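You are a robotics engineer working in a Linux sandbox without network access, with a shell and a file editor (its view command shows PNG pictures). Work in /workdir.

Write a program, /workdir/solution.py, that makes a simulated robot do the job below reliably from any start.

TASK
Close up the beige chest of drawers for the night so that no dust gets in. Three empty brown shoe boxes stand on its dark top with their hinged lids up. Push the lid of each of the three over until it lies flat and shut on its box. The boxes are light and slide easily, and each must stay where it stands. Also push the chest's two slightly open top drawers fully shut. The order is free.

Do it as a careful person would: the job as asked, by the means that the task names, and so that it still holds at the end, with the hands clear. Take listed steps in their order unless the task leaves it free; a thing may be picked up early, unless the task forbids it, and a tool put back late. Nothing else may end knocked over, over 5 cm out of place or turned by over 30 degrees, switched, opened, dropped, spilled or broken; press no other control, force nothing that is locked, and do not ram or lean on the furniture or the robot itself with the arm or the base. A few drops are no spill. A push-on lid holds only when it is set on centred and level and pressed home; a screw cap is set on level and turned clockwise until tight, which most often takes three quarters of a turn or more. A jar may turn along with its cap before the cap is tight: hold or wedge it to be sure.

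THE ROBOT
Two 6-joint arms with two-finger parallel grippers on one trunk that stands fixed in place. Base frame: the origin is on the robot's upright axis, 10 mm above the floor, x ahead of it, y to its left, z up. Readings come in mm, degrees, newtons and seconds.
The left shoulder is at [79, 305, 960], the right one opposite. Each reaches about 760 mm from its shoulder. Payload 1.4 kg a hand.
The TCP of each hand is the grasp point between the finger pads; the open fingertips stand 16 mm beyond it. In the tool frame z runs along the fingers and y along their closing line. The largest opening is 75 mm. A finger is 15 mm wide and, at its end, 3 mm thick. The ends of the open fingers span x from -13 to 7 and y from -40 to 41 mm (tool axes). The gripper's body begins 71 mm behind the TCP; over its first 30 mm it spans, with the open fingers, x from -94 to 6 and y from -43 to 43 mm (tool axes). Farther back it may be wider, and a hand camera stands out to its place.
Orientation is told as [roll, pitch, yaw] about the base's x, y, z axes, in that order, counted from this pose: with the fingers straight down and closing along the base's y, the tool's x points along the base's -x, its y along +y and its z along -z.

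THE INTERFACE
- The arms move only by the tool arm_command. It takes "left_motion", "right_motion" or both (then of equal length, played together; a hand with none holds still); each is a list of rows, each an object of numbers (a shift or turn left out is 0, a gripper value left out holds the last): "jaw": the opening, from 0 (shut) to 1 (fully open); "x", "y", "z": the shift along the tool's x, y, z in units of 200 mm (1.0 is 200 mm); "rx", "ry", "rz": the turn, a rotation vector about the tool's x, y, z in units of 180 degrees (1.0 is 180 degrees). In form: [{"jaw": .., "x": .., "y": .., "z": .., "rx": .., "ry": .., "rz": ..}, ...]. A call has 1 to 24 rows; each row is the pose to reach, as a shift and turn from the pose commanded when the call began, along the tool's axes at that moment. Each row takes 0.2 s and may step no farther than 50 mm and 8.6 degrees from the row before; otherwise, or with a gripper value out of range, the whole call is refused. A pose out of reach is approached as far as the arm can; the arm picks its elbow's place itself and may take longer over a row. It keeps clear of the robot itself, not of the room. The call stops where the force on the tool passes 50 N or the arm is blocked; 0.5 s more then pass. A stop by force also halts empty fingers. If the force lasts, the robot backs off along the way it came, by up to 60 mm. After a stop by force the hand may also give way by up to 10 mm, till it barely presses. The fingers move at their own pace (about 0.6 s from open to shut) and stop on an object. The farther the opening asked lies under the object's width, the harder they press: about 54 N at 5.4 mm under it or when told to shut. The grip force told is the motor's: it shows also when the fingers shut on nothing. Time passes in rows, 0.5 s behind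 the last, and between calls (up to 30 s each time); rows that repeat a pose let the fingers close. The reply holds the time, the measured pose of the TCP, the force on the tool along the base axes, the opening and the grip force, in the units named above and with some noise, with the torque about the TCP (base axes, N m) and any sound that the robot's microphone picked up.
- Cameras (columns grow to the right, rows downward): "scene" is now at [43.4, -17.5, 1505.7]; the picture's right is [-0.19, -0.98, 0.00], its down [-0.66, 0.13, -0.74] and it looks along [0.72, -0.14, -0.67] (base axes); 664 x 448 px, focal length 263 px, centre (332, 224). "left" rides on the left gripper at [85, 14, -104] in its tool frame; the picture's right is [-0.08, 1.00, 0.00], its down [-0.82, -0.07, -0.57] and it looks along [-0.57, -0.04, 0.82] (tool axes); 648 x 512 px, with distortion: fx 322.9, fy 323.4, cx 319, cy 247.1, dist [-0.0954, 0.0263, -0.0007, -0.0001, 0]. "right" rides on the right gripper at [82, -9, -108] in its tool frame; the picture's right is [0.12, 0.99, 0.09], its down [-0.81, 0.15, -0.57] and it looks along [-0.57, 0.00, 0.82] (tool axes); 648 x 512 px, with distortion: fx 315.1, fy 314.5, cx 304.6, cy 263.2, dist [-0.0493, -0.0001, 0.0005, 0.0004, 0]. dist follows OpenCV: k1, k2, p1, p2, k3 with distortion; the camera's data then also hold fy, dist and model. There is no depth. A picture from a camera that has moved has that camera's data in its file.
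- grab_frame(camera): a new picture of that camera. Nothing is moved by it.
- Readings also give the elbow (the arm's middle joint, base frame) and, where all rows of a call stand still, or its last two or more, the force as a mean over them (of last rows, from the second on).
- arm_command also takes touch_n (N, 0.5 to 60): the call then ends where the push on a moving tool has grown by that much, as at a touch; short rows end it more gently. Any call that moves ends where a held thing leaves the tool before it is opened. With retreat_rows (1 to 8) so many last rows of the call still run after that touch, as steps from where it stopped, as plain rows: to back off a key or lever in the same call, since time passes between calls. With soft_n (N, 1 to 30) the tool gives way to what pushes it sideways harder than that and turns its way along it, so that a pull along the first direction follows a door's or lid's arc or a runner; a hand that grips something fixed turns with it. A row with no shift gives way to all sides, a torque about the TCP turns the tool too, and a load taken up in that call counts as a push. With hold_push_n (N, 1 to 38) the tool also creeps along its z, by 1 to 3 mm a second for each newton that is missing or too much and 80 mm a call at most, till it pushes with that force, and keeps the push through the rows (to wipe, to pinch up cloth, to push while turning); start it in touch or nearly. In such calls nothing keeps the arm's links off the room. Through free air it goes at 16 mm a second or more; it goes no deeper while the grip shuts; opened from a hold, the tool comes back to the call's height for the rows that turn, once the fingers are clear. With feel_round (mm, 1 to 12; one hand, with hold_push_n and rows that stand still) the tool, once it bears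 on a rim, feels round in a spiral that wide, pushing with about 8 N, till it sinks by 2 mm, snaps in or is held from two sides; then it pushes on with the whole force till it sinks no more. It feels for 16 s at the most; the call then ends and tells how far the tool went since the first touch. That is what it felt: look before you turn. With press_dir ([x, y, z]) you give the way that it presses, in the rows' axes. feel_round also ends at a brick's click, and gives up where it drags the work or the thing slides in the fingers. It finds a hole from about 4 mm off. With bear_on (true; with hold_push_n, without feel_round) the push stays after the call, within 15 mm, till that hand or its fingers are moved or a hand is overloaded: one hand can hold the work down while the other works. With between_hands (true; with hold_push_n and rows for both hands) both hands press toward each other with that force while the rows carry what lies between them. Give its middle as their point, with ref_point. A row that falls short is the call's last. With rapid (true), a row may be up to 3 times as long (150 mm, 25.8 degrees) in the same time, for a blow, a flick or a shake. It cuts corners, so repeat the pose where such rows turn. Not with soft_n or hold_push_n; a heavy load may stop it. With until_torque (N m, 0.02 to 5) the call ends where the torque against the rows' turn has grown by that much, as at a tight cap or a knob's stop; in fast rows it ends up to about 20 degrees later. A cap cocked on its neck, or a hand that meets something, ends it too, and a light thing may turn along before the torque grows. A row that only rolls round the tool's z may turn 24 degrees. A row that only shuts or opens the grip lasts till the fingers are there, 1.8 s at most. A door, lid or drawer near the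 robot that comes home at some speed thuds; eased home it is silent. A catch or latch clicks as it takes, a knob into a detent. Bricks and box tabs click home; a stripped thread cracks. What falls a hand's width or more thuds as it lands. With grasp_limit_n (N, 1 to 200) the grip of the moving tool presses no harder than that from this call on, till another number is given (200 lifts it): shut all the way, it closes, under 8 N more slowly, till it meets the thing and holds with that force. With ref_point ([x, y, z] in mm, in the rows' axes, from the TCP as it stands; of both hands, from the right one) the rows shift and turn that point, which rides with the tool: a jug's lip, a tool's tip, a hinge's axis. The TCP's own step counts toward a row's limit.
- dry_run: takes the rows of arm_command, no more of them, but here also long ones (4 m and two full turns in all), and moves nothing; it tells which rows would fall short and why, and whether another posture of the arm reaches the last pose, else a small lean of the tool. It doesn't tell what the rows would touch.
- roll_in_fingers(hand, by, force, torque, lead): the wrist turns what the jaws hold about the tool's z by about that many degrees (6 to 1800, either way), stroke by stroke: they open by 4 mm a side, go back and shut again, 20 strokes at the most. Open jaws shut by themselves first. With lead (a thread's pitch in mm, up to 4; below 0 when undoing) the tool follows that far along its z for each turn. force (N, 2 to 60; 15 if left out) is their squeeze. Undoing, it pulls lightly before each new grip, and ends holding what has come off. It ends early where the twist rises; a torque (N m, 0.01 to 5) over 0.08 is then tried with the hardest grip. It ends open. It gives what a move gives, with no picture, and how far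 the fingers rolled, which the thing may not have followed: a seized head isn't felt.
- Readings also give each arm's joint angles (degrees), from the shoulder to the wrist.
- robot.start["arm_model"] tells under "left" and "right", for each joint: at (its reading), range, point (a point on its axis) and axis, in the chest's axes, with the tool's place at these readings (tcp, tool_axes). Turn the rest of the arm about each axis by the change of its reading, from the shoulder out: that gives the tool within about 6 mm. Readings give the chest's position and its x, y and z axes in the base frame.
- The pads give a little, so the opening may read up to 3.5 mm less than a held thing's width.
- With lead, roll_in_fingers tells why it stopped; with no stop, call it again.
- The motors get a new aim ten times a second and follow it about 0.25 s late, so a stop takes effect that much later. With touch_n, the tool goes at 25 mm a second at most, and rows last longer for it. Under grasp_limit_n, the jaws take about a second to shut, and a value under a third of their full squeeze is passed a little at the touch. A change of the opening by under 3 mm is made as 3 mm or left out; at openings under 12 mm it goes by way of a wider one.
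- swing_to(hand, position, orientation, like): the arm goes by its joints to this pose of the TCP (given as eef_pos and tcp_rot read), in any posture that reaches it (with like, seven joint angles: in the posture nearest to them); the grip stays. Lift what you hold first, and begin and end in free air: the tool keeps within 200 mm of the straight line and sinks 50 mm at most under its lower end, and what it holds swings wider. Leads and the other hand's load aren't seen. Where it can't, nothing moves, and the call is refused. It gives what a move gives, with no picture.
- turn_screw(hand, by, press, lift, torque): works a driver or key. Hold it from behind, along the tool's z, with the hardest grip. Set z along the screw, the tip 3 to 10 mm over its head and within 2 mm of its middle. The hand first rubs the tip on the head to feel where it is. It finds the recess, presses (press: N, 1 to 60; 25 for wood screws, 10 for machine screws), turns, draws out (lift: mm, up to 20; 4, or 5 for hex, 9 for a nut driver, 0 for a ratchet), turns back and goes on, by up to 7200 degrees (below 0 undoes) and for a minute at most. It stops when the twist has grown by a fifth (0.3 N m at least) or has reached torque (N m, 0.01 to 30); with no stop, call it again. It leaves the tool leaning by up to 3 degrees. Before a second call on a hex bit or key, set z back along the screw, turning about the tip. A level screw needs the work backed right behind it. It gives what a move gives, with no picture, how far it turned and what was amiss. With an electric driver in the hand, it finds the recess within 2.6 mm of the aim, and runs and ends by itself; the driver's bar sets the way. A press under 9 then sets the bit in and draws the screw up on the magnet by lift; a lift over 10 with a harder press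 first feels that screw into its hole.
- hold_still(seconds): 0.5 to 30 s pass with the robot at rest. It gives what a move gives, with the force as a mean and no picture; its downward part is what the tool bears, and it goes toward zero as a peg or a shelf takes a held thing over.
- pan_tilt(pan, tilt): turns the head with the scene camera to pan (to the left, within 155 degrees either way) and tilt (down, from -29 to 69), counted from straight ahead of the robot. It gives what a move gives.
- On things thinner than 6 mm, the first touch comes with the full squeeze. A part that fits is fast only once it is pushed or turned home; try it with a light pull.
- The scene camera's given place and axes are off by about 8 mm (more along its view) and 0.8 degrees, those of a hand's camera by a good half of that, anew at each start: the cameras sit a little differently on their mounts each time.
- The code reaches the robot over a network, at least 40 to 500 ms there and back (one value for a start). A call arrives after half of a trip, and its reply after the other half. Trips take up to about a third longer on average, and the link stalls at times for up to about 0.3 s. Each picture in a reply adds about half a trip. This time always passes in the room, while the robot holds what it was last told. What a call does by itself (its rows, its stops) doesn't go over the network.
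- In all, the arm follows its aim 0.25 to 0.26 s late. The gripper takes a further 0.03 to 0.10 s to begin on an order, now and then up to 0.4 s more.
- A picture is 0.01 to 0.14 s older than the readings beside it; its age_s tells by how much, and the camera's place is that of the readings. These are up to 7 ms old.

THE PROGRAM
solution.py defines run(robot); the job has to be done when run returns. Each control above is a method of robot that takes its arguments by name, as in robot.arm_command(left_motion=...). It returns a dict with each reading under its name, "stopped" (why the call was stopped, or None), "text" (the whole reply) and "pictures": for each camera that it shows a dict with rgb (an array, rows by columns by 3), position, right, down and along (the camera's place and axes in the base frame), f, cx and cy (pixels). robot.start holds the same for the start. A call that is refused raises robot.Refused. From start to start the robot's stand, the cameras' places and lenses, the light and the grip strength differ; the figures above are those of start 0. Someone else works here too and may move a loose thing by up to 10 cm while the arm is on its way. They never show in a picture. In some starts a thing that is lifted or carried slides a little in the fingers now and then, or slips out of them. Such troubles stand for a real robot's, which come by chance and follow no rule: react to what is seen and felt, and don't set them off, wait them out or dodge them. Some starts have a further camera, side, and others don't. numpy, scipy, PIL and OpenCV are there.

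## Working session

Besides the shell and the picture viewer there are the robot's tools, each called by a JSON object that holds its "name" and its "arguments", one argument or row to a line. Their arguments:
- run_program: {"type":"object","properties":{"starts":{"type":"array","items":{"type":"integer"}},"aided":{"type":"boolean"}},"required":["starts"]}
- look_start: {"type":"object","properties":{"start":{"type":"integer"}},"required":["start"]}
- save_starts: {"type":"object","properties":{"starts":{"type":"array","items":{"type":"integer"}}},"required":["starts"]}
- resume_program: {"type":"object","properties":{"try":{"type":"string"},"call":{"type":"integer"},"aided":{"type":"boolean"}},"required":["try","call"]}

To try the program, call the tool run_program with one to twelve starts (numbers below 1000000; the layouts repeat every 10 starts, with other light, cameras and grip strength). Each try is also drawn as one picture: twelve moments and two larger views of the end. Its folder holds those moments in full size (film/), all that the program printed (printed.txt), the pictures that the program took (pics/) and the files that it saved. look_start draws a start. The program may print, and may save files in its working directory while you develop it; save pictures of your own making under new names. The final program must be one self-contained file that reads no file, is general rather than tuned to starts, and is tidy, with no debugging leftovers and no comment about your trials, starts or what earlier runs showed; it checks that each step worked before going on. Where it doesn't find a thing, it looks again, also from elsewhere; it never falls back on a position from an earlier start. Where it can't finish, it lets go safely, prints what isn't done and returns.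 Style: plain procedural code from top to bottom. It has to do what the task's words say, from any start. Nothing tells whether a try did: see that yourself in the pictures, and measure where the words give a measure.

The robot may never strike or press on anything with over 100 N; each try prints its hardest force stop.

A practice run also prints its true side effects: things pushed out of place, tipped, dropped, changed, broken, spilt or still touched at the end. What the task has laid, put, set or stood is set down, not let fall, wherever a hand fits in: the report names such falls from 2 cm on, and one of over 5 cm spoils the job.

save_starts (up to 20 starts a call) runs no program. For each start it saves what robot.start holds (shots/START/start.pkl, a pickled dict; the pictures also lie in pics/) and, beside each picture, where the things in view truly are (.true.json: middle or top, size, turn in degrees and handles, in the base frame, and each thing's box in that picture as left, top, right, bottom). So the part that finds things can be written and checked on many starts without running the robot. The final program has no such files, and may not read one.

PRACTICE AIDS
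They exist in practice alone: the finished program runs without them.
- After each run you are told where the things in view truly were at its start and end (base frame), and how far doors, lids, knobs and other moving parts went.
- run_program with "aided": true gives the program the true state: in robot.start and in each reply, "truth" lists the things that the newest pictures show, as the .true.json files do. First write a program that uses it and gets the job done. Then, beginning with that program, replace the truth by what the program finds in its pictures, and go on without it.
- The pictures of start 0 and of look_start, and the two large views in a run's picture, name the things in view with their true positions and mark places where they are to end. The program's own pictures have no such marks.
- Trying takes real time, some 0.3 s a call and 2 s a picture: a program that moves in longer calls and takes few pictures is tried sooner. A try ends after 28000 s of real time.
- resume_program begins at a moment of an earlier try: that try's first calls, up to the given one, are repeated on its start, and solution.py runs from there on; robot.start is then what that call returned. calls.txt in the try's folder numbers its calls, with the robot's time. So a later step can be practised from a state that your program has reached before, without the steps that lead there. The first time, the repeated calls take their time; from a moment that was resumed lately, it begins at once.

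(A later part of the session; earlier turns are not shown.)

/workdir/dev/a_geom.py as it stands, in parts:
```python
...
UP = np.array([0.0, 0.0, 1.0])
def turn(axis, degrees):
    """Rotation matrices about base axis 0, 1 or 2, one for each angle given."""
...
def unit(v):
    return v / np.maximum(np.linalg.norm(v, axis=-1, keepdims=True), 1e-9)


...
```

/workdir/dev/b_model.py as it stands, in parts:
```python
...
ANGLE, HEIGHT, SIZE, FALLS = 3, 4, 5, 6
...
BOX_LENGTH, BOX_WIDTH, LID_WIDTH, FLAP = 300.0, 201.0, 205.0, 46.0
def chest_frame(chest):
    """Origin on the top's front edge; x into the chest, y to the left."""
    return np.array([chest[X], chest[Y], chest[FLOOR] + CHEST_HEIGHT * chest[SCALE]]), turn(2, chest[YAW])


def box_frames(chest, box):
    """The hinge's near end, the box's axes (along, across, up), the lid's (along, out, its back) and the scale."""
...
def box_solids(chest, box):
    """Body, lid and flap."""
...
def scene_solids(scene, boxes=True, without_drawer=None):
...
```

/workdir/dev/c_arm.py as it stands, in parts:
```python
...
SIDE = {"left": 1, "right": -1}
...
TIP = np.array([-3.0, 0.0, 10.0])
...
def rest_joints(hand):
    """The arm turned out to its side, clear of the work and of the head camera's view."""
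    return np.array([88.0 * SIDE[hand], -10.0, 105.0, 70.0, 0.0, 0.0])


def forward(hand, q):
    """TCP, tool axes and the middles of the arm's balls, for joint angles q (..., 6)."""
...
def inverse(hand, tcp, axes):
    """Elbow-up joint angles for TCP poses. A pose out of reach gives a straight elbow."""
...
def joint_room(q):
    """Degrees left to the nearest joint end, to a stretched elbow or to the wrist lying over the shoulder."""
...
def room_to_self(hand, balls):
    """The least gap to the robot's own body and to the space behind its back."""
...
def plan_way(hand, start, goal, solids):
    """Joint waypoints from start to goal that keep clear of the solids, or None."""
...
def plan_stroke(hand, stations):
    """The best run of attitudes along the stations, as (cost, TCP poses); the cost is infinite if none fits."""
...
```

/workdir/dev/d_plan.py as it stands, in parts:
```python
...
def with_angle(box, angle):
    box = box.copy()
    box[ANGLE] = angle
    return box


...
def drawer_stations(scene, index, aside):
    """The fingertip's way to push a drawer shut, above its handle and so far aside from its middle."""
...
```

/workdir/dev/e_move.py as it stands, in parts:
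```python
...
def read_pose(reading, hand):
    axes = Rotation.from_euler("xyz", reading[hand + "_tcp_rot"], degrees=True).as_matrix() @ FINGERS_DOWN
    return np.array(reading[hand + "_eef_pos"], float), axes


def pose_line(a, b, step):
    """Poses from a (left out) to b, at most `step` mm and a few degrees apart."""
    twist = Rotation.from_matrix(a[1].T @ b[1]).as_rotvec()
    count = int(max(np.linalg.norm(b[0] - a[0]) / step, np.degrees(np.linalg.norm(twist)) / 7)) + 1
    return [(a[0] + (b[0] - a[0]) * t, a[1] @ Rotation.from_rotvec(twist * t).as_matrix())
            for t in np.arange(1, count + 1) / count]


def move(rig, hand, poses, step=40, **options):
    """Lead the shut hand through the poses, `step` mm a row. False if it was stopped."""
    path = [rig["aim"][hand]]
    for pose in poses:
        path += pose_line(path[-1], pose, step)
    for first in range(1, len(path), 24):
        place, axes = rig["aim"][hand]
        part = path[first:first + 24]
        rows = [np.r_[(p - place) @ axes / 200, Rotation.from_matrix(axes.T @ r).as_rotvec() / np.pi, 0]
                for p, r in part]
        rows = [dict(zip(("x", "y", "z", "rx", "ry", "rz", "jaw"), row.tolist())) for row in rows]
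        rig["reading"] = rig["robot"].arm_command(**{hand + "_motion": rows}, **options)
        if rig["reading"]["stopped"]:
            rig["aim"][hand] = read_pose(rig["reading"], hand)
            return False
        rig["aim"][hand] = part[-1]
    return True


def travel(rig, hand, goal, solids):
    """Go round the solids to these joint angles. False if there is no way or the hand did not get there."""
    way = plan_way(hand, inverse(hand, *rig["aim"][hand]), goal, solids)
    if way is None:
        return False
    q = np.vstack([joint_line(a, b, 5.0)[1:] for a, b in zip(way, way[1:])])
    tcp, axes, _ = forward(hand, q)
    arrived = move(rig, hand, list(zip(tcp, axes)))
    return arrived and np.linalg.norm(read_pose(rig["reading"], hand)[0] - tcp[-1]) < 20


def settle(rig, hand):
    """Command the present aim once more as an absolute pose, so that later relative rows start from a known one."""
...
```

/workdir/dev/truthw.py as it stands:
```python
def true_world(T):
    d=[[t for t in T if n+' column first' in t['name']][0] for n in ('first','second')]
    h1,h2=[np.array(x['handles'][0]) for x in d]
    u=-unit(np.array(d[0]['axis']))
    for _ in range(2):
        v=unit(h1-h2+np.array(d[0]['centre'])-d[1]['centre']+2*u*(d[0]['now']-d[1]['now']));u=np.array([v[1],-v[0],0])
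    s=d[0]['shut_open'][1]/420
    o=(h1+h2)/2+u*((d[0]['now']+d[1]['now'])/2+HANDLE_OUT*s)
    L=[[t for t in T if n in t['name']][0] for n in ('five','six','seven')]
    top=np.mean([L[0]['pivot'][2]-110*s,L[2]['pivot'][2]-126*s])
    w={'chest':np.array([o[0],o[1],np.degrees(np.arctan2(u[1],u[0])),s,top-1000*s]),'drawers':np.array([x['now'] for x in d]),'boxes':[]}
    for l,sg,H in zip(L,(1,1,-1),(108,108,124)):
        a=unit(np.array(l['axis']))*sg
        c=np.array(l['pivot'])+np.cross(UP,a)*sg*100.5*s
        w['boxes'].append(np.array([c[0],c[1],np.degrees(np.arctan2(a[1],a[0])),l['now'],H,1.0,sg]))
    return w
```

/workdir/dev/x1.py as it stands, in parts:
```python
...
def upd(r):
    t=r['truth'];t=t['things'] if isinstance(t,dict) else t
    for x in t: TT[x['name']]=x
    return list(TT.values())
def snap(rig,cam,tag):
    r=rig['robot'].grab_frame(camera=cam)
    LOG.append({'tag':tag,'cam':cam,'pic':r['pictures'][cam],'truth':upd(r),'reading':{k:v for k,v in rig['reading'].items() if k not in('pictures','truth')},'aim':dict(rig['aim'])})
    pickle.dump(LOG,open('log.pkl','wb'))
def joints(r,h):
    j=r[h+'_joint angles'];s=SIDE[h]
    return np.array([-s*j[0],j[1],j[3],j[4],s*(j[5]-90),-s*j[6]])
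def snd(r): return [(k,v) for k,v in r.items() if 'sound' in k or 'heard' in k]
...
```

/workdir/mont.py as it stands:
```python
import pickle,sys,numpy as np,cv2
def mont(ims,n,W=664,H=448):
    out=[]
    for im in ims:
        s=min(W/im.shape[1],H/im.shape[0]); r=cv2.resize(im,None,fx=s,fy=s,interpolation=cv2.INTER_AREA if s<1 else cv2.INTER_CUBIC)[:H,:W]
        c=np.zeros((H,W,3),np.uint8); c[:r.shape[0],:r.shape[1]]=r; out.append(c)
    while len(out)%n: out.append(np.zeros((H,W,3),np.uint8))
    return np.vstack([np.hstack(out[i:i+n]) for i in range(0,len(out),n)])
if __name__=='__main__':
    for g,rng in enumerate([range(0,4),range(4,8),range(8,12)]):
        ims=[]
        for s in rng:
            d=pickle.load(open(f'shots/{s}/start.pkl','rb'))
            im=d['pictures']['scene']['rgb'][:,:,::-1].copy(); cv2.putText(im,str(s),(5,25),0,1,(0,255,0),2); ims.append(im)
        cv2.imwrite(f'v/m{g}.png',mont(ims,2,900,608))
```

{"name": "run_program", "arguments": {
  "starts": [8,2],
  "aided": true
}}

```text
start 8: the program ran to its end; ended at 168 s after 69 calls; force stops 0; side effects: none; picture: runs/007_start8/film.png
truly, at the start (base frame, mm): size thirty-five praia box lid middle [659.0, 182.0, 1172.0], turned to 86.0 degrees (shut 0.0, open 165.0); size thirty-seven praia box lid middle [648.0, -153.0, 1186.0], turned to 100.1 degrees (shut 0.0, open 165.0); size thirty-six praia box lid middle [646.0, -102.0, 1172.0], turned to 96.0 degrees (shut 0.0, open 165.0); insole chest second column first drawer middle [652.0, -240.0, 794.0], slid to 56.8 (shut 0.0, open 398.0); insole chest first column first drawer middle [659.0, 222.0, 794.0], slid to 56.8 (shut 0.0, open 398.0); insole middle [630.0, -353.0, 742.0], turned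 -178.0 degrees; insole middle [632.0, -240.0, 742.0], turned -180.0 degrees; shoe box middle [649.0, -265.0, 1014.0], turned 1.0 degrees; insole middle [641.0, 336.0, 742.0], turned -180.0 degrees; shoe box middle [662.0, 266.0, 1006.0], turned 178.0 degrees; insole middle [639.0, 223.0, 742.0], turned 178.0 degrees; insole middle [634.0, -126.0, 742.0], turned -180.0 degrees; insole middle [637.0, 109.0, 742.0], turned 178.0 degrees; water bottle middle [669.0, -498.0, 1056.0], turned -118.0 degrees
truly, at the end (base frame, mm): size thirty-five praia box lid middle [662.0, 284.0, 1061.0], turned to 2.4 degrees (shut 0.0, open 165.0); size thirty-seven praia box lid middle [648.0, -286.0, 1071.0], turned to -0.0 degrees (shut 0.0, open 165.0); size thirty-six praia box lid middle [663.0, 19.0, 1056.0], turned to -0.0 degrees (shut 0.0, open 165.0); insole chest second column first drawer middle [709.0, -241.0, 794.0], slid to -0.0 (shut 0.0, open 398.0); insole chest first column first drawer middle [716.0, 222.0, 794.0], slid to -0.0 (shut 0.0, open 398.0)
truly, parts that move: size thirty-five praia box lid turns from 0 (shut) to 165 (open) degrees: 86 at the start, 2.4 to 86 on the way, 2.4 at the end; size thirty-seven praia box lid turns from 0 (shut) to 165 (open) degrees: 100.1 at the start, -0 to 100.1 on the way, -0 at the end; size thirty-six praia box lid turns from 0 (shut) to 165 (open) degrees: 96 at the start, -0 to 96 on the way, -0 at the end; insole chest second column first drawer slides from 0 (shut) to 398 (open) mm: 56.8 at the start, -0 to 56.8 on the way, -0 at the end; insole chest first column first drawer slides from 0 (shut) to 398 (open) mm: 56.8 at the start, -0 to 56.8 on the way, -0 at the end; insole chest first column second drawer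 slides from 0 (shut) to 398 (open) mm: 0 at the start, 0 to 0 on the way, 0 at the end; insole chest second column second drawer slides from 0 (shut) to 398 (open) mm: 0 at the start, 0 to 0 on the way, 0 at the end
D 0 right -90 True
  d 56.7 [-7.7, -8.8, 4.6] [-9.8  0.2  2.6] [ 1.  -0.8  0.8  0.6 -1.5  0.4] [] None
  d 44.9 [-12.8, -11.5, 4.7] [-25.    0.2   2.5] [ 2.6 -0.5  1.  -0.3 -5.2  0.5] [] None
  d 16.9 [-12.1, -9.2, 1.9] [-25.2  -0.4   3.2] [ 2.5 -1.2  2.  -0.6 -5.1  0.4] [] None
  d 4.1 [-12.0, -7.3, 1.4] [-24.5  -0.3   3.7] [ 2.4 -1.1  1.7 -0.3 -5.3  0.4] [] None
  d -0.0 [-18.1, -11.0, 4.3] [-31.4  -0.7   3.5] [ 3.1 -1.2  2.4 -0.7 -6.9  0.5] [('heard', 'thud')] None
  d -0.0 [-22.9, -13.2, 4.1] [-42.5  -0.8   3. ] [  4.2  -1.1   2.2  -0.6 -10.    0.6] [] None
D 1 right 90 True
  d 55.1 [-9.0, -0.4, 3.6] [-7.3 -0.9  1.9] [ 1.  -0.7  1.3 -0.5 -1.2  0.1] [] None
  d 27.2 [-8.2, -1.0, 3.5] [-7.5 -1.   2.2] [ 1.  -0.5  1.  -0.7 -1.9  0.1] [] None
  d -0.0 [-9.9, -2.1, 3.3] [-8.  -1.4  2.9] [ 1.1 -0.5  1.  -0.5 -2.5  0.3] [('heard', 'thud')] None
  d -0.0 [-19.9, -0.9, 6.1] [-19.1  -2.4   2.7] [ 2.3 -1.3  2.5 -0.3 -4.6  0.2] [] None
  d -0.0 [-29.4, -0.3, 8.1] [-30.3  -2.7   2.3] [ 3.8 -1.7  3.3  0.7 -7.8  0.4] [] None
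  d -0.0 [-37.8, 1.0, 10.7] [-41.2  -3.2   1.8] [  5.   -2.1   4.3   1.2 -10.8   0.3] [] None
L 0 left 0.0 True
  in [0. 0. 0. 0.]
  arc [ 0.   0.   0.  12.9] []
  press [0.  0.  0.  2.9] [0.4, -0.8, 3.1] [ 0.4 -0.3  8.7] []
L 2 right 0.4 True
  in [0. 0. 0. 0.]
  arc [-1.1 -2.9  1.7 -0. ] [('heard', 'thud')]
  press [-1.1 -2.9  1.7 -0. ] [0.9, 0.4, 4.4] [ 3.3 -0.1 40.3] []
L 1 right 0.0 True
  in [0. 0. 0. 0.]
  arc [-0.1 -0.1 -0.6 -0. ] [('heard', 'thud')]
  press [-0.1 -0.1 -0.6 -0. ] [4.6, 3.1, 4.8] [ 9.5  6.5 43.8] []

start 2: the program ran to its end; ended at 165 s after 67 calls; force stops 0; side effects: open box was pushed out of place; open box was pushed out of place; open box was pushed out of place; picture: runs/007_start2/film.png
truly, at the start (base frame, mm): size thirty-five praia box lid middle [520.0, 433.0, 1185.0], turned to 97.0 degrees (shut 0.0, open 165.0); size thirty-seven praia box lid middle [552.0, 96.0, 1201.0], turned to 93.0 degrees (shut 0.0, open 165.0); size thirty-six praia box lid middle [552.0, 184.0, 1185.0], turned to 85.3 degrees (shut 0.0, open 165.0); insole chest second column first drawer middle [537.0, 28.0, 803.0], slid to 57.5 (shut 0.0, open 403.0); insole chest first column first drawer middle [517.0, 495.0, 803.0], slid to 57.5 (shut 0.0, open 403.0); shoe box middle [514.0, 540.0, 1018.0], turned -177.0 degrees; water bottle middle [507.0, -216.0, 1068.0], turned -121.0 degrees; lid middle [507.0, -216.0, 1167.0], turned -121.0 degrees; insole middle [496.0, 494.0, 750.0], turned -179.0 degrees; insole middle [492.0, 609.0, 750.0], turned -176.0 degrees; insole chest third column first drawer middle [614.0, -437.0, 803.0], slid to 0.0 (shut 0.0, open 403.0)
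truly, at the end (base frame, mm): size thirty-five praia box lid middle [498.0, 529.0, 1186.0], turned to 94.8 degrees (shut 0.0, open 165.0); size thirty-seven praia box lid middle [569.0, -83.0, 1124.0], turned to 20.8 degrees (shut 0.0, open 165.0); size thirty-six praia box lid middle [546.0, 270.0, 1184.0], turned to 82.8 degrees (shut 0.0, open 165.0); insole chest second column first drawer middle [594.0, 30.0, 803.0], slid to -0.0 (shut 0.0, open 403.0); insole chest first column first drawer middle [575.0, 498.0, 803.0], slid to -0.0 (shut 0.0, open 403.0)
truly, parts that move: size thirty-five praia box lid turns from 0 (shut) to 165 (open) degrees: 97 at the start, 94.8 to 97 on the way, 94.8 at the end; size thirty-seven praia box lid turns from 0 (shut) to 165 (open) degrees: 93 at the start, 20.8 to 93 on the way, 20.8 at the end; size thirty-six praia box lid turns from 0 (shut) to 165 (open) degrees: 85.3 at the start, 82.8 to 85.3 on the way, 82.8 at the end; insole chest second column first drawer slides from 0 (shut) to 403 (open) mm: 57.5 at the start, -0 to 57.5 on the way, -0 at the end; insole chest first column first drawer slides from 0 (shut) to 403 (open) mm: 57.5 at the start, -0 to 57.5 on the way, -0 at the end; insole chest third column first drawer slides from 0 (shut) to 403 (open) mm: 0 at the start, 0 to 0 on the way, 0 at the end; insole chest first column second drawer slides from 0 (shut) to 403 (open) mm: 0 at the start, 0 to 0 on the way, 0 at the end; insole chest second column second drawer slides from 0 (shut) to 403 (open) mm: 0 at the start, 0 to 0 on the way, 0 at the end
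D 0 left 90 True
  d 57.5 [-12.5, -2.6, 2.2] [-9.5 -0.2  3. ] [ 2.  -0.4  0.4  0.3 -2.   0.5] [] None
  d 39.7 [-20.2, -5.1, 4.2] [-19.1  -1.5   3.4] [ 3.7 -0.8  1.5  0.7 -3.6  0.4] [] None
  d 12.0 [-20.4, -4.3, 4.8] [-20.2  -1.6   4.1] [ 3.8 -1.   1.6  0.3 -4.1  0.1] [] None
  d 1.0 [-20.9, -3.2, 4.8] [-21.2  -1.8   4.5] [ 3.8 -1.2  1.7  0.3 -4.5  0.2] [] None
  d -0.0 [-32.2, -6.3, 6.4] [-31.   -2.8   4.2] [ 5.4 -1.5  2.7  0.4 -6.3  0.5] [] None
  d -0.0 [-42.6, -9.8, 9.2] [-41.5  -4.    3.7] [ 7.1 -1.6  3.6  0.3 -8.6  0.7] [] None
D 1 right 0 True
  d 56.9 [-6.6, -0.9, 3.1] [-7.3  2.1  2.1] [ 1.2 -0.7 -0.   1.8 -0.2  0.8] [] None
  d 33.7 [-9.1, -3.0, 3.3] [-11.9   1.3   2.1] [ 1.9 -0.9  0.8  1.2 -1.2  0.6] [] None
  d 3.4 [-9.3, -1.5, 2.2] [-11.2   1.    1.3] [ 1.8 -0.5  0.4  1.2 -1.9  0.2] [] None
  d -0.0 [-16.1, -4.5, 6.1] [-18.6   0.2   0.8] [ 2.8 -1.   1.7  0.8 -2.6  0.3] [('heard', 'thud')] None
  d -0.0 [-24.5, -7.2, 5.4] [-29.2  -0.9   0.3] [ 4.4 -1.4  2.5  0.9 -4.7  0.5] [] None
  d -0.0 [-32.6, -10.7, 8.7] [-39.9  -1.8   0.1] [ 5.9 -1.6  3.4  1.2 -7.   0.6] [] None
L 0 left 0.0 True
  in [0. 0. 0. 0.]
  arc [  9.7  87.9 -18.4  94.8] []
  press [  9.7  87.9 -18.4  94.8] [2.6, 2.1, 2.7] [ 0.7 -1.4  3. ] []
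L 2 left 0.5 True
  in [0. 0. 0. 0.]
  arc [ 21.9 -68.9  16.7  20.8] []
  press [ 21.9 -68.9  16.7  20.8] [-0.7, 0.2, 4.7] [ 2.9  1.9 42.1] []
L 1 left 0.2 True
  in [0. 0. 0. 0.]
  arc [ 25.7  80.7 -21.9  82.9] []
  press [ 25.7  80.7 -21.9  82.9] [2.4, -1.0, 2.8] [-0.3 -1.   3.6] []
```

View /workdir/runs/007_start2/film.png

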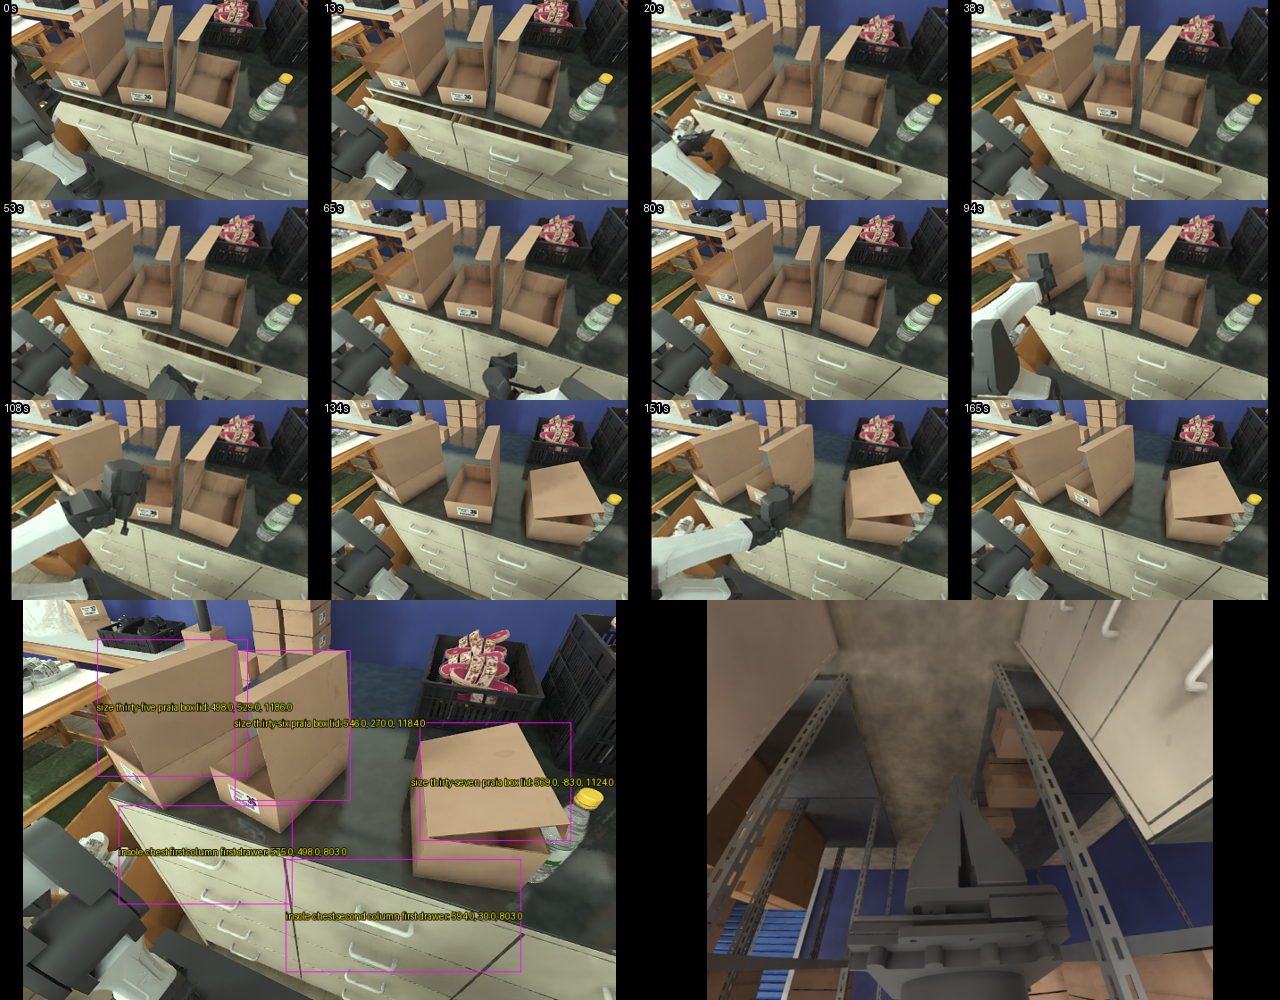

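```bash
cd /workdir; ls dev runs runs/007_start2; cat runs/007_start2/calls.txt | sed -n 30,50p
```

```text
dev:
a_geom.py
b_model.py
c_arm.py
d_plan.py
e_move.py
kin0.py
m1.py
m2.py
t_plan.py
truthw.py
x1.py

runs:
004_start8
005_start8
006_start8
007_start2
007_start8

runs/007_start2:
calls.txt
film
film.png
log.pkl
pics
printed.txt
solution.py
30 64.8 s arm_command
31 67.2 s arm_command
32 67.5 s grab_frame
33 74.3 s arm_command
34 78.7 s arm_command
35 79.7 s swing_to
36 80.0 s grab_frame
37 85.2 s arm_command
38 85.6 s grab_frame
39 87.9 s arm_command
40 93.5 s arm_command
41 95.2 s arm_command
42 96.9 s arm_command
43 100.8 s arm_command
44 101.8 s swing_to
45 102.1 s grab_frame
46 108.4 s arm_command
47 110.7 s arm_command
48 111.0 s grab_frame
49 113.6 s arm_command
50 119.2 s arm_command
```

```bash
cd /workdir; cat > dev/m3.py <<'E'
import sys,time,pickle,glob;sys.path[:0]=['dev','.']
for f in ['a_geom','b_model','c_arm','d_plan','e_move','truthw','x1']: exec(open(f'dev/{f}.py').read())
np.set_printoptions(precision=2)
def jac(h,q):
    p,R,_=forward(h,q);P,RR,_=forward(h,q+np.eye(6)*.01)
    return np.hstack([(P-p)/1000,Rotation.from_matrix(RR@R.T).as_rotvec()])/np.radians(.01)
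D=[];T=[]
for f in glob.glob('runs/007*/log.pkl'):
    for e in pickle.load(open(f,'rb')):
        if e['tag']!='dpush':continue
        h=e['hand'];r=e['reading'];q=joints(r,h)
        T.append(jac(h,q)@np.r_[r[h+'_contact_force'],r[h+'_wrist_torque']]);D.append(q-inverse(h,*e['aim']))
D=np.array(D);T=np.array(T)
for d,t in zip(D[::2],T[::2]):print(d,t)
for j in range(6): print(j,np.polyfit(np.radians(D[:,j]),T[:,j],1))
E
python3 dev/m3.py
```

```text
[ 1.01 -0.83  0.83  0.56 -1.55  0.35] [ 0.29 -1.57  0.82 -0.15 -1.87 -0.15]
[ 2.5  -1.18  2.03 -0.55 -5.06  0.39] [ 1.52 -0.26  1.54 -0.13 -2.27  0.14]
[ 3.11 -1.24  2.37 -0.66 -6.95  0.54] [ 3.51 -1.28  1.39 -0.3  -2.68  0.04]
[ 0.98 -0.69  1.28 -0.52 -1.22  0.11] [ 1.18 -0.84  1.09 -0.1  -0.78 -0.02]
[ 1.09 -0.55  0.99 -0.54 -2.53  0.26] [ 0.5  -0.8   1.65 -0.02 -1.17  0.02]
[ 3.76 -1.74  3.32  0.73 -7.78  0.36] [ 4.32 -1.8   4.35  0.19 -2.3  -0.  ]
[ 1.97 -0.35  0.37  0.34 -2.    0.46] [ 2.72 -0.32  0.95  0.16 -0.61  0.  ]
[ 3.75 -0.96  1.61  0.3  -4.12  0.13] [ 4.23 -0.98  1.94  0.   -1.28  0.  ]
[ 5.4  -1.47  2.75  0.35 -6.28  0.47] [ 6.85 -1.21  3.42  0.08 -1.76  0.06]
[ 1.2  -0.71 -0.02  1.81 -0.16  0.77] [ 1.82 -0.91 -0.04  0.05 -0.23  0.  ]
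[ 1.77 -0.51  0.41  1.22 -1.94  0.24] [ 2.42 -0.5   0.83  0.13 -0.45 -0.03]
[ 4.4  -1.37  2.52  0.91 -4.73  0.48] [ 5.57 -1.17  3.05  0.41 -1.54  0.06]
0 [74.03 -0.52]
1 [48.96 -0.23]
2 [67.35 -0.09]
3 [11.53 -0.04]
4 [15.49 -0.41]
5 [10.11 -0.05]
```

```bash
cd /workdir; cat >> dev/c_arm.py <<'E'
JOINT_STIFFNESS = np.array([80.0, 80.0, 80.0, 12.0, 12.0, 10.0])


def pressing(hand, pose, force):
    """The pose to command so that the soft arm, with its fingertip held up at `pose`, presses with this force."""
    q = inverse(hand, *pose)
    tcp, axes, _ = forward(hand, q + np.vstack([np.zeros(6), 0.01 * np.eye(6)]))
    tip = tcp + axes @ TIP
    torque = (tip[1:] - tip[0]) @ force / np.radians(0.01) / 1000
    return forward(hand, q + np.degrees(torque / JOINT_STIFFNESS))[:2]


E
cat > dev/x2.py <<'E'
def flap_stations(scene,index,depth,end=55,d=26):
    chest, box = scene["chest"], scene["boxes"][index]
    hinge, axes, lid, size = box_frames(chest, box)
    avoid = scene_solids(scene, boxes=False)
    others = [solid for i, other in enumerate(scene["boxes"]) if i != index for solid in box_solids(chest, other)]
    R=LID_WIDTH*size
    def st(angle,along,out,back):
        m=with_angle(box,angle)
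        return {"tip": hinge + box_frames(chest, m)[2] @ [along, out, back],"avoid": avoid, "near": others + box_solids(chest, m),'angle':angle}
    S=[st(box[ANGLE],-50,R+30,-d),st(box[ANGLE],depth,R+38,-d)]
    S+=[st(a,depth,R+8,-d) for a in np.linspace(box[ANGLE],end,5)]
    S+=[st(end,depth,R+35,-d),st(end,depth,R+25,35),st(end,depth,R-28,35)]
    S+=[st(a,depth,R-28-(end-a)*.45,8) for a in np.linspace(end,0,4)]
    S.append({**S[-1], "tip": S[-1]["tip"] + 55 * UP})
    return S
def run(robot):
    rig={'robot':robot,'reading':robot.start,'aim':{h:read_pose(robot.start,h) for h in SIDE}}
    upd(robot.start)
    for h in SIDE:
        assert travel(rig,h,rest_joints(h),[]); settle(rig,h)
    snap(rig,'scene','first')
    w=true_world(list(TT.values()))
    o,A=chest_frame(w['chest']);c=o+A@[60,0,40]-[-40,0,1530]
    rig['reading']=robot.pan_tilt(pan=np.degrees(np.arctan2(c[1],c[0]))*.8,tilt=np.degrees(np.arctan2(-c[2],np.hypot(*c[:2]))))
    snap(rig,'scene','aimed')
    for i in range(2 if DRAWERS else 0):
        c=[(*plan_stroke(h,drawer_stations(w,i,a)),h,a) for h in SIDE for a in (0,-90,90,-180,180)]
        for cost,P,h,a in sorted(c,key=lambda x:x[0]+abs(x[3])/200):
            if plan_way(h,rest_joints(h),inverse(h,*P[0]),scene_solids(w)): break
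        travel(rig,h,inverse(h,*P[0]),scene_solids(w))
        move(rig,h,[pressing(h,p,A[:,0]*f) for p,f in zip(P[1:],(3,8,8))],10)
        out=[]
        for f in (16,24,32):
            ok=move(rig,h,[pressing(h,P[-1],A[:,0]*f)],8);r=rig['reading'];t=true_world(upd(r))
            out.append(f"{t['drawers'][i]:.0f}mm {-A[:,0]@r[h+'_contact_force']:.0f}N {(read_pose(r,h)[0]-P[-1][0])@A}")
        print('D',i,h,a,*out)
        move(rig,h,P[::-1],25)
        w['drawers']=true_world(upd(rig['reading']))['drawers']
        assert travel(rig,h,rest_joints(h),scene_solids(w)); settle(rig,h)
        snap(rig,'scene',f'd{i}')
    for i in (0,2,1):
        S=flap_stations(w,i,40)
        c=[(*plan_stroke(h,S),h) for h in SIDE]
        cost,P,h=min(c,key=lambda x:x[0])
        if P is None: print('L',i,'no plan');continue
        b0=w['boxes'][i];hinge,axes,lid,size=box_frames(w['chest'],b0)
        def tb(): return true_world(upd(rig['reading']))['boxes'][i][:4]-[*b0[:3],0]
        def tip(p): return p[0]+p[1]@TIP
        print('L',i,h,round(cost,1),travel(rig,h,inverse(h,*P[0]),scene_solids(w)),b0[3])
        snap(rig,h,f'lpre{i}')
        move(rig,h,P[1:2],15)
        snap(rig,h,f'lhov{i}')
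        def force(k,N):
            rad=tip(P[k])-hinge;rad=unit(rad-axes[:,0]*(rad@axes[:,0]));tan=np.cross(rad,axes[:,0])*b0[FALLS]
            return -N*rad+0.5*tan
        move(rig,h,[P[2],pressing(h,P[2],-5*UP)],6)
        off=tip(read_pose(rig['reading'],h))-tip(P[2])
        print('  touch',tb(),off@axes,rig['reading'][h+'_contact_force'])
        P=[(p+UP*off[2],R) for p,R in P]
        out=[]
        for k in range(3,7):
            N=np.interp(S[k]['angle'],[55,75,100],[2,3.5,5])
            move(rig,h,[pressing(h,P[k],force(k,N))],8)
            print('  flap',round(S[k]['angle']),tb(),(tip(read_pose(rig['reading'],h))-tip(P[k]))@axes)
        move(rig,h,P[6:10],12)
        a=tb()
        snap(rig,h,f'lmid{i}')
        move(rig,h,P[10:-1]+[pressing(h,P[-2],-5*UP)],10);r=rig['reading']
        print('  off',a,'press',tb(),(tip(read_pose(r,h))-tip(P[-2]))@axes,snd(r))
        move(rig,h,P[-2:],20)
        w['boxes']=true_world(upd(rig['reading']))['boxes']
        assert travel(rig,h,rest_joints(h),scene_solids(w)); settle(rig,h)
        snap(rig,'scene',f'l{i}')
        w['boxes']=true_world(list(TT.values()))['boxes']
DRAWERS=False
E
cd dev; cat a_geom.py b_model.py c_arm.py d_plan.py e_move.py truthw.py x1.py x2.py > ../solution.py
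```

```text
(no output)
```

{"name": "run_program", "arguments": {
  "starts": [2],
  "aided": true
}}

```text
start 2: the program ran to its end; ended at 137 s after 59 calls; force stops 0; side effects: none; picture: runs/008_start2/film.png
truly, at the start (base frame, mm): size thirty-five praia box lid middle [520.0, 433.0, 1185.0], turned to 97.0 degrees (shut 0.0, open 165.0); size thirty-seven praia box lid middle [552.0, 96.0, 1201.0], turned to 93.0 degrees (shut 0.0, open 165.0); size thirty-six praia box lid middle [552.0, 184.0, 1185.0], turned to 85.3 degrees (shut 0.0, open 165.0); insole chest second column first drawer middle [537.0, 28.0, 803.0], slid to 57.5 (shut 0.0, open 403.0); insole chest first column first drawer middle [517.0, 495.0, 803.0], slid to 57.5 (shut 0.0, open 403.0); shoe box middle [514.0, 540.0, 1018.0], turned -177.0 degrees; water bottle middle [507.0, -216.0, 1068.0], turned -121.0 degrees; lid middle [507.0, -216.0, 1167.0], turned -121.0 degrees; insole middle [496.0, 494.0, 750.0], turned -179.0 degrees; insole middle [492.0, 609.0, 750.0], turned -176.0 degrees; insole chest third column first drawer middle [614.0, -437.0, 803.0], slid to 0.0 (shut 0.0, open 403.0)
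truly, at the end (base frame, mm): size thirty-five praia box lid middle [519.0, 448.0, 1178.0], turned to 70.7 degrees (shut 0.0, open 165.0); size thirty-seven praia box lid middle [568.0, -17.0, 1084.0], turned to 0.3 degrees (shut 0.0, open 165.0); size thirty-six praia box lid middle [544.0, 252.0, 1068.0], turned to -0.0 degrees (shut 0.0, open 165.0); insole chest second column first drawer middle [537.0, 28.0, 803.0], slid to 57.5 (shut 0.0, open 403.0); insole chest first column first drawer middle [517.0, 495.0, 803.0], slid to 57.5 (shut 0.0, open 403.0); shoe box middle [504.0, 501.0, 1018.0], turned -165.0 degrees
truly, parts that move: size thirty-five praia box lid turns from 0 (shut) to 165 (open) degrees: 97 at the start, 70.7 to 97.2 on the way, 70.7 at the end; size thirty-seven praia box lid turns from 0 (shut) to 165 (open) degrees: 93 at the start, 0.3 to 93 on the way, 0.3 at the end; size thirty-six praia box lid turns from 0 (shut) to 165 (open) degrees: 85.3 at the start, -0 to 85.3 on the way, -0 at the end; insole chest second column first drawer slides from 0 (shut) to 403 (open) mm: 57.5 at the start, 57.5 to 57.5 on the way, 57.5 at the end; insole chest first column first drawer slides from 0 (shut) to 403 (open) mm: 57.5 at the start, 57.5 to 57.5 on the way, 57.5 at the end; insole chest third column first drawer slides from 0 (shut) to 403 (open) mm: 0 at the start, 0 to 0 on the way, 0 at the end
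L 0 left 0.1 True 97.0
  touch [ 0.   0.   0.  97.2] [ 0.6 -0.7 10.4] [0.3, -0.7, 6.8]
  flap 86 [ 0.   0.   0.  85.6] [1.2 0.9 1.2]
  flap 76 [-11.5 -31.4   9.9  71.7] [  1.2  -2.4 -15.4]
  flap 66 [-11.5 -31.4   9.9  71.7] [ -1.   -6.  -13.9]
  flap 55 [-11.5 -31.4   9.9  71.7] [-0.6 -7.  -8. ]
  off [-10.2 -38.1  11.6  70.7] press [-10.2 -38.1  11.6  70.7] [-1.1 -1.1 -2.6] []
L 2 left 0.1 True 93.0
  touch [-1.   0.1 -0.6 92.8] [ 0.1  1.1 12.5] [-0.4, -1.5, 7.5]
  flap 84 [ 0.   0.1 -0.6 83. ] [ 1.   1.6 -1.5]
  flap 74 [ 2.3 24.4 -6.4 64.8] [  3.4  -0.6 -17.2]
  flap 64 [ 2.3 24.4 -6.4 61.4] [  1.4  -4.7 -16.6]
  flap 55 [ 2.3 24.4 -6.4 61.4] [ 1.4 -5.1 -7.9]
  off [ 3.6 38.1 -8.6 58.2] press [ 16.6  50.4 -11.7   3.2] [ -3.   -1.8 -29.7] []
L 1 left 0.0 True 85.3
  touch [-0.1 -0.   0.1 81.7] [-0.1  4.7  8.6] [1.5, 1.4, 6.3]
  flap 78 [  3.2 -31.1   4.7  63.9] [  1.7  -2.7 -14.7]
  flap 70 [  3.2 -33.1   4.7  55.9] [  0.3  -5.  -20.6]
  flap 63 [  3.2 -33.1   4.7  54.4] [ -0.3  -5.8 -20.8]
  flap 55 [  3.2 -33.1   4.7  54.4] [ -0.6  -4.9 -17. ]
  off [  4.3 -42.5   5.8  53.2] press [  9.5 -52.9   6.9  -0. ] [-1.7 -0.2 -5.9] []
```

```bash
cd /workdir; python3 - <<'E'
s=open('dev/e_move.py').read()
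a=s.index('def move(');b=s.index('def travel(')
s=s[:a]+'''def move(rig, hand, poses, step=40, gap=None, **options):
    """Lead the hand through the poses, `step` mm a row, while its fingers go to `gap`. False if it was stopped."""
    path = [rig["aim"][hand]]
    for pose in poses:
        path += pose_line(path[-1], pose, step)
    gaps = np.linspace(rig["gap"][hand], rig["gap"][hand] if gap is None else gap, len(path))
    rig["gap"][hand] = gaps[-1]
    for first in range(1, len(path), 24):
        place, axes = rig["aim"][hand]
        part = path[first:first + 24]
        rows = [np.r_[(p - place) @ axes / 200, Rotation.from_matrix(axes.T @ r).as_rotvec() / np.pi, g / 75]
                for (p, r), g in zip(part, gaps[first:])]
        rows = [dict(zip(("x", "y", "z", "rx", "ry", "rz", "jaw"), row.tolist())) for row in rows]
        rig["reading"] = rig["robot"].arm_command(**{hand + "_motion": rows}, **options)
        if rig["reading"]["stopped"]:
            rig["aim"][hand] = read_pose(rig["reading"], hand)
            return False
        rig["aim"][hand] = part[-1]
    return True


'''+s[b:]
open('dev/e_move.py','w').write(s)
s=open('dev/x2.py').read()
a=s.index('def run(');b=s.index('    for i in (0,2,1)')
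head=s[a:b].replace("'aim':{h:","'gap':{h:0 for h in SIDE},'aim':{h:")
open('dev/x3.py','w').write('''
def fork(w,i,angle,depth,r,beta,back=0,lead=0):
    box=with_angle(w['boxes'][i],angle)
    hinge,axes,lid,size=box_frames(w['chest'],box)
    tl=axes@turn(0,angle-lead)
    z=tl@[np.cos(np.radians(beta)),-np.sin(np.radians(beta)),0];x=tl@[-np.sin(np.radians(beta)),-np.cos(np.radians(beta)),0]
    R=np.stack([x,np.cross(z,x),z],1)
    return hinge+lid@[0,r,back]-R@[-12,0,16-depth],R
'''+head+'''    for i in (0,2,1):
        b0=w['boxes'][i];a0=b0[3];hinge,axes,lid,size=box_frames(w['chest'],b0)
        C=[]
        for h in SIDE:
            for beta in (0,-10,-20):
                q=np.array([inverse(h,*fork(w,i,a,d,95,beta)) for a,d in [(a0,-50),(a0,45),(60,45),(25,45),(30,-30)]])
                C.append((min(joint_room(q).min(),room_to_self(h,forward(h,q)[2]).min(),25)+beta/5,h,beta))
        room,h,beta=max(C)
        F=lambda a,d=45,back=0,lead=0: fork(w,i,a,d,95,beta,back,lead)
        def tb(): return true_world(upd(rig['reading']))['boxes'][i][:4]-[*b0[:3],0]
        print('L',i,h,beta,round(room),a0)
        for bb,d in [(35,-100),(25,-70),(15,-70)]:
            q=inverse(h,*fork(w,i,90,d,95-bb,bb))
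            if joint_room(q)>3 and travel(rig,h,q,scene_solids(w)): snap(rig,h,f'lview{i}');break
        assert travel(rig,h,inverse(h,*F(a0,-50,-10)),scene_solids(w))
        move(rig,h,[F(a0,-50,-10)],gap=54)
        snap(rig,h,f'lpre{i}')
        move(rig,h,[F(a0,45,-10)],12);a=tb()
        move(rig,h,[F(a0)],1.5,gap=9)
        print('  in',a,'closed',tb(),rig['reading'][h+'_finger_gap'])
        snap(rig,h,f'lin{i}')
        for a in (a0-10,60,32):
            move(rig,h,[F(x,lead=9) for x in np.linspace(min(a+25,a0),a,6)],8)
            print('  ',round(a),tb(),end='')
        snap(rig,h,f'lend{i}')
        if PLAY and i==0:
            for l in (14,19,9,0,-9,-14,-19,0,9):
                move(rig,h,[F(32,lead=l)]);print('\\n lead',l,tb(),end='')
        move(rig,h,[F(32)]*2,gap=24)
        move(rig,h,[F(32,-25)],15);print(' out',tb())
        move(rig,h,[F(32,-25)],gap=0)
        w['boxes']=true_world(upd(rig['reading']))['boxes'];box=w['boxes'][i]
        avoid = scene_solids(w, boxes=False)
        others = [solid for k, other in enumerate(w["boxes"]) if k != i for solid in box_solids(w['chest'], other)]
        def st(angle,along,out,back):
            m=with_angle(box,angle);f=box_frames(w['chest'], m)
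            return {"tip": f[0] + f[2] @ [along, out, back],"avoid": avoid, "near": others + box_solids(w['chest'], m)}
        S=[st(box[3],60,140,50)]+[st(a,60,140,8) for a in np.linspace(box[3],0,4)]+[st(0,60,140,60)]
        cost,P=plan_stroke(h,S)
        if P and travel(rig,h,inverse(h,*P[0]),scene_solids(w)):
            snap(rig,h,f'ltop{i}')
            move(rig,h,P[1:-1]+[pressing(h,P[-2],-6*UP)],8);r=rig['reading']
            print('  press',round(cost,1),tb(),(read_pose(r,h)[0]-P[-2][0])@axes)
            move(rig,h,P[-2:],20)
        w['boxes']=true_world(upd(rig['reading']))['boxes']
        assert travel(rig,h,rest_joints(h),scene_solids(w)); settle(rig,h)
        snap(rig,'scene',f'l{i}')
        w['boxes']=true_world(list(TT.values()))['boxes']
DRAWERS=True
PLAY=True
''')
E
cd dev; cat a_geom.py b_model.py c_arm.py d_plan.py e_move.py truthw.py x1.py x3.py > ../solution.py
```

```text
(no output)
```

{"name": "run_program", "arguments": {
  "starts": [2],
  "aided": true
}}

```text
start 2: the program crashed; ended at 242 s after 103 calls; force stops 0; side effects: open box was pushed out of place; open box was pushed out of place; open box was dropped, not set down; picture: runs/009_start2/film.png
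truly, at the start (base frame, mm): size thirty-five praia box lid middle [520.0, 433.0, 1185.0], turned to 97.0 degrees (shut 0.0, open 165.0); size thirty-seven praia box lid middle [552.0, 96.0, 1201.0], turned to 93.0 degrees (shut 0.0, open 165.0); size thirty-six praia box lid middle [552.0, 184.0, 1185.0], turned to 85.3 degrees (shut 0.0, open 165.0); insole chest second column first drawer middle [537.0, 28.0, 803.0], slid to 57.5 (shut 0.0, open 403.0); insole chest first column first drawer middle [517.0, 495.0, 803.0], slid to 57.5 (shut 0.0, open 403.0); shoe box middle [514.0, 540.0, 1018.0], turned -177.0 degrees; water bottle middle [507.0, -216.0, 1068.0], turned -121.0 degrees; lid middle [507.0, -216.0, 1167.0], turned -121.0 degrees; insole middle [496.0, 494.0, 750.0], turned -179.0 degrees; insole middle [492.0, 609.0, 750.0], turned -176.0 degrees; insole chest third column first drawer middle [614.0, -437.0, 803.0], slid to 0.0 (shut 0.0, open 403.0)
truly, at the end (base frame, mm): size thirty-five praia box lid middle [465.0, 698.0, 1068.0], turned to -0.0 degrees (shut 0.0, open 165.0); size thirty-seven praia box lid middle [546.0, -41.0, 1083.0], turned to -0.0 degrees (shut 0.0, open 165.0); size thirty-six praia box lid middle [-51.0, -657.0, 103.0], turned to 2.4 degrees (shut 0.0, open 165.0); insole chest second column first drawer middle [594.0, 30.0, 803.0], slid to -0.0 (shut 0.0, open 403.0); insole chest first column first drawer middle [575.0, 498.0, 803.0], slid to -0.0 (shut 0.0, open 403.0); shoe box middle [468.0, 680.0, 1018.0], turned -169.0 degrees
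truly, parts that move: size thirty-five praia box lid turns from 0 (shut) to 165 (open) degrees: 97 at the start, -0 to 97 on the way, -0 at the end; size thirty-seven praia box lid turns from 0 (shut) to 165 (open) degrees: 93 at the start, -0 to 93 on the way, -0 at the end; size thirty-six praia box lid turns from 0 (shut) to 165 (open) degrees: 85.3 at the start, 2.4 to 106.9 on the way, 2.4 at the end; insole chest second column first drawer slides from 0 (shut) to 403 (open) mm: 57.5 at the start, -0 to 57.5 on the way, -0 at the end; insole chest first column first drawer slides from 0 (shut) to 403 (open) mm: 57.5 at the start, -0 to 57.5 on the way, -0 at the end; insole chest third column first drawer slides from 0 (shut) to 403 (open) mm: 0 at the start, 0 to 0 on the way, 0 at the end; insole chest first column second drawer slides from 0 (shut) to 403 (open) mm: 0 at the start, 0 to 0 on the way, 0 at the end; insole chest second column second drawer slides from 0 (shut) to 403 (open) mm: 0 at the start, 0 to 0 on the way, 0 at the end
D 0 left 90 -0mm 23N [-7.5 -2.5  5.5] -0mm 31N [-6.5 -3.3  5.4] -0mm 38N [-5.8 -4.   5.9]
D 1 right 0 -0mm 20N [-5.3 -1.9  3.3] -0mm 27N [-4.2 -3.3  3.5] -0mm 37N [-3.2 -4.2  3.2]
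L 0 left 0 16 97.0
  in [ 0.  0.  0. 97.] closed [ 0.  0.  0. 97.] 9.6
   87 [  2.8 -13.8  -2.3  84.2]   60 [ 3.7 -4.8 -4.6 61.6]   32 [ 3.7 -1.9 -5.2 33.5]
 lead 14 [ 1.7 -2.8 -4.6 30. ]
 lead 19 [ 2.7 -5.8 -4.6 26.5]
 lead 9 [ 2.6 -5.9 -5.7 25.9]
 lead 0 [ 2.6 -5.9 -5.7 24.7]
 lead -9 [ 1.7  2.1 -5.2 35. ]
 lead -14 [ 1.7  3.1 -5.2 37.2]
 lead -19 [ 3.6  4.1 -5.7 42.3]
 lead 0 [ 2.7  5.1 -5.2 39.2]
 lead 9 [ 2.7  4.1 -5.2 34. ] out [ 2.7  4.1 -5.2 33.9]
  press 0.0 [ 2.7  4.1 -5.2 -0. ] [ 3.5  3.2 12.5]
L 2 left 0 25 93.0
  in [ 0.  0.  0. 93.] closed [ 1.  -2.1  0.6 92.4] 8.7
   83 [-1.   6.9  0.6 78.6]   60 [-0.1  4.8  1.7 56.5]   32 [ 0.8  1.8  2.3 29.2] out [ 0.8  1.8  2.3 29. ]
  press 0.0 [ 0.8  0.8  2.3 -0. ] [ 5.4  2.9 14.8]
L 1 right -10 23 85.3
  in [ 0.   0.   0.  85.3] closed [ 0.8  6.6 -1.7 84.3] 8.5
   75 [ 2.8  1.6 -1.7 77.2]   60 [ 2.8  1.9 -2.9 60.6]   32 [ 0.8  5.1 -3.5 32.3] out [-22.3  -5.8  -4.   25.7]
Traceback (most recent call last):
  File "solution.py", line 586, in run
    assert travel(rig,h,rest_joints(h),scene_solids(w)); settle(rig,h)
           ~~~~~~^^^^^^^^^^^^^^^^^^^^^^^^^^^^^^^^^^^^^^
AssertionError
```

```bash
cd /workdir; cat > showlog.py <<'E'
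import sys,pickle,cv2,re
from mont import mont
n=int(sys.argv[1]);W=int(sys.argv[2]);pat=sys.argv[3]
ims=[]
for f in sys.argv[4:]:
  for e in pickle.load(open(f+'/log.pkl','rb')):
    if 'pic' in e and re.search(pat,e['tag']):
        im=e['pic']['rgb'][:,:,::-1].copy()
        if e['cam']!='scene': im=im[::-1,::-1].copy()
        cv2.putText(im,f.split('_')[-1]+' '+e['tag'],(5,22),0,.8,(0,255,0),2); ims.append(im)
H=int(W*max(i.shape[0]/i.shape[1] for i in ims))
cv2.imwrite('v/a.png',mont(ims,n,W,H))
E
python3 showlog.py 4 450 '^l(view|pre|in|end)' runs/009_start2
```

```text
(no output)
```

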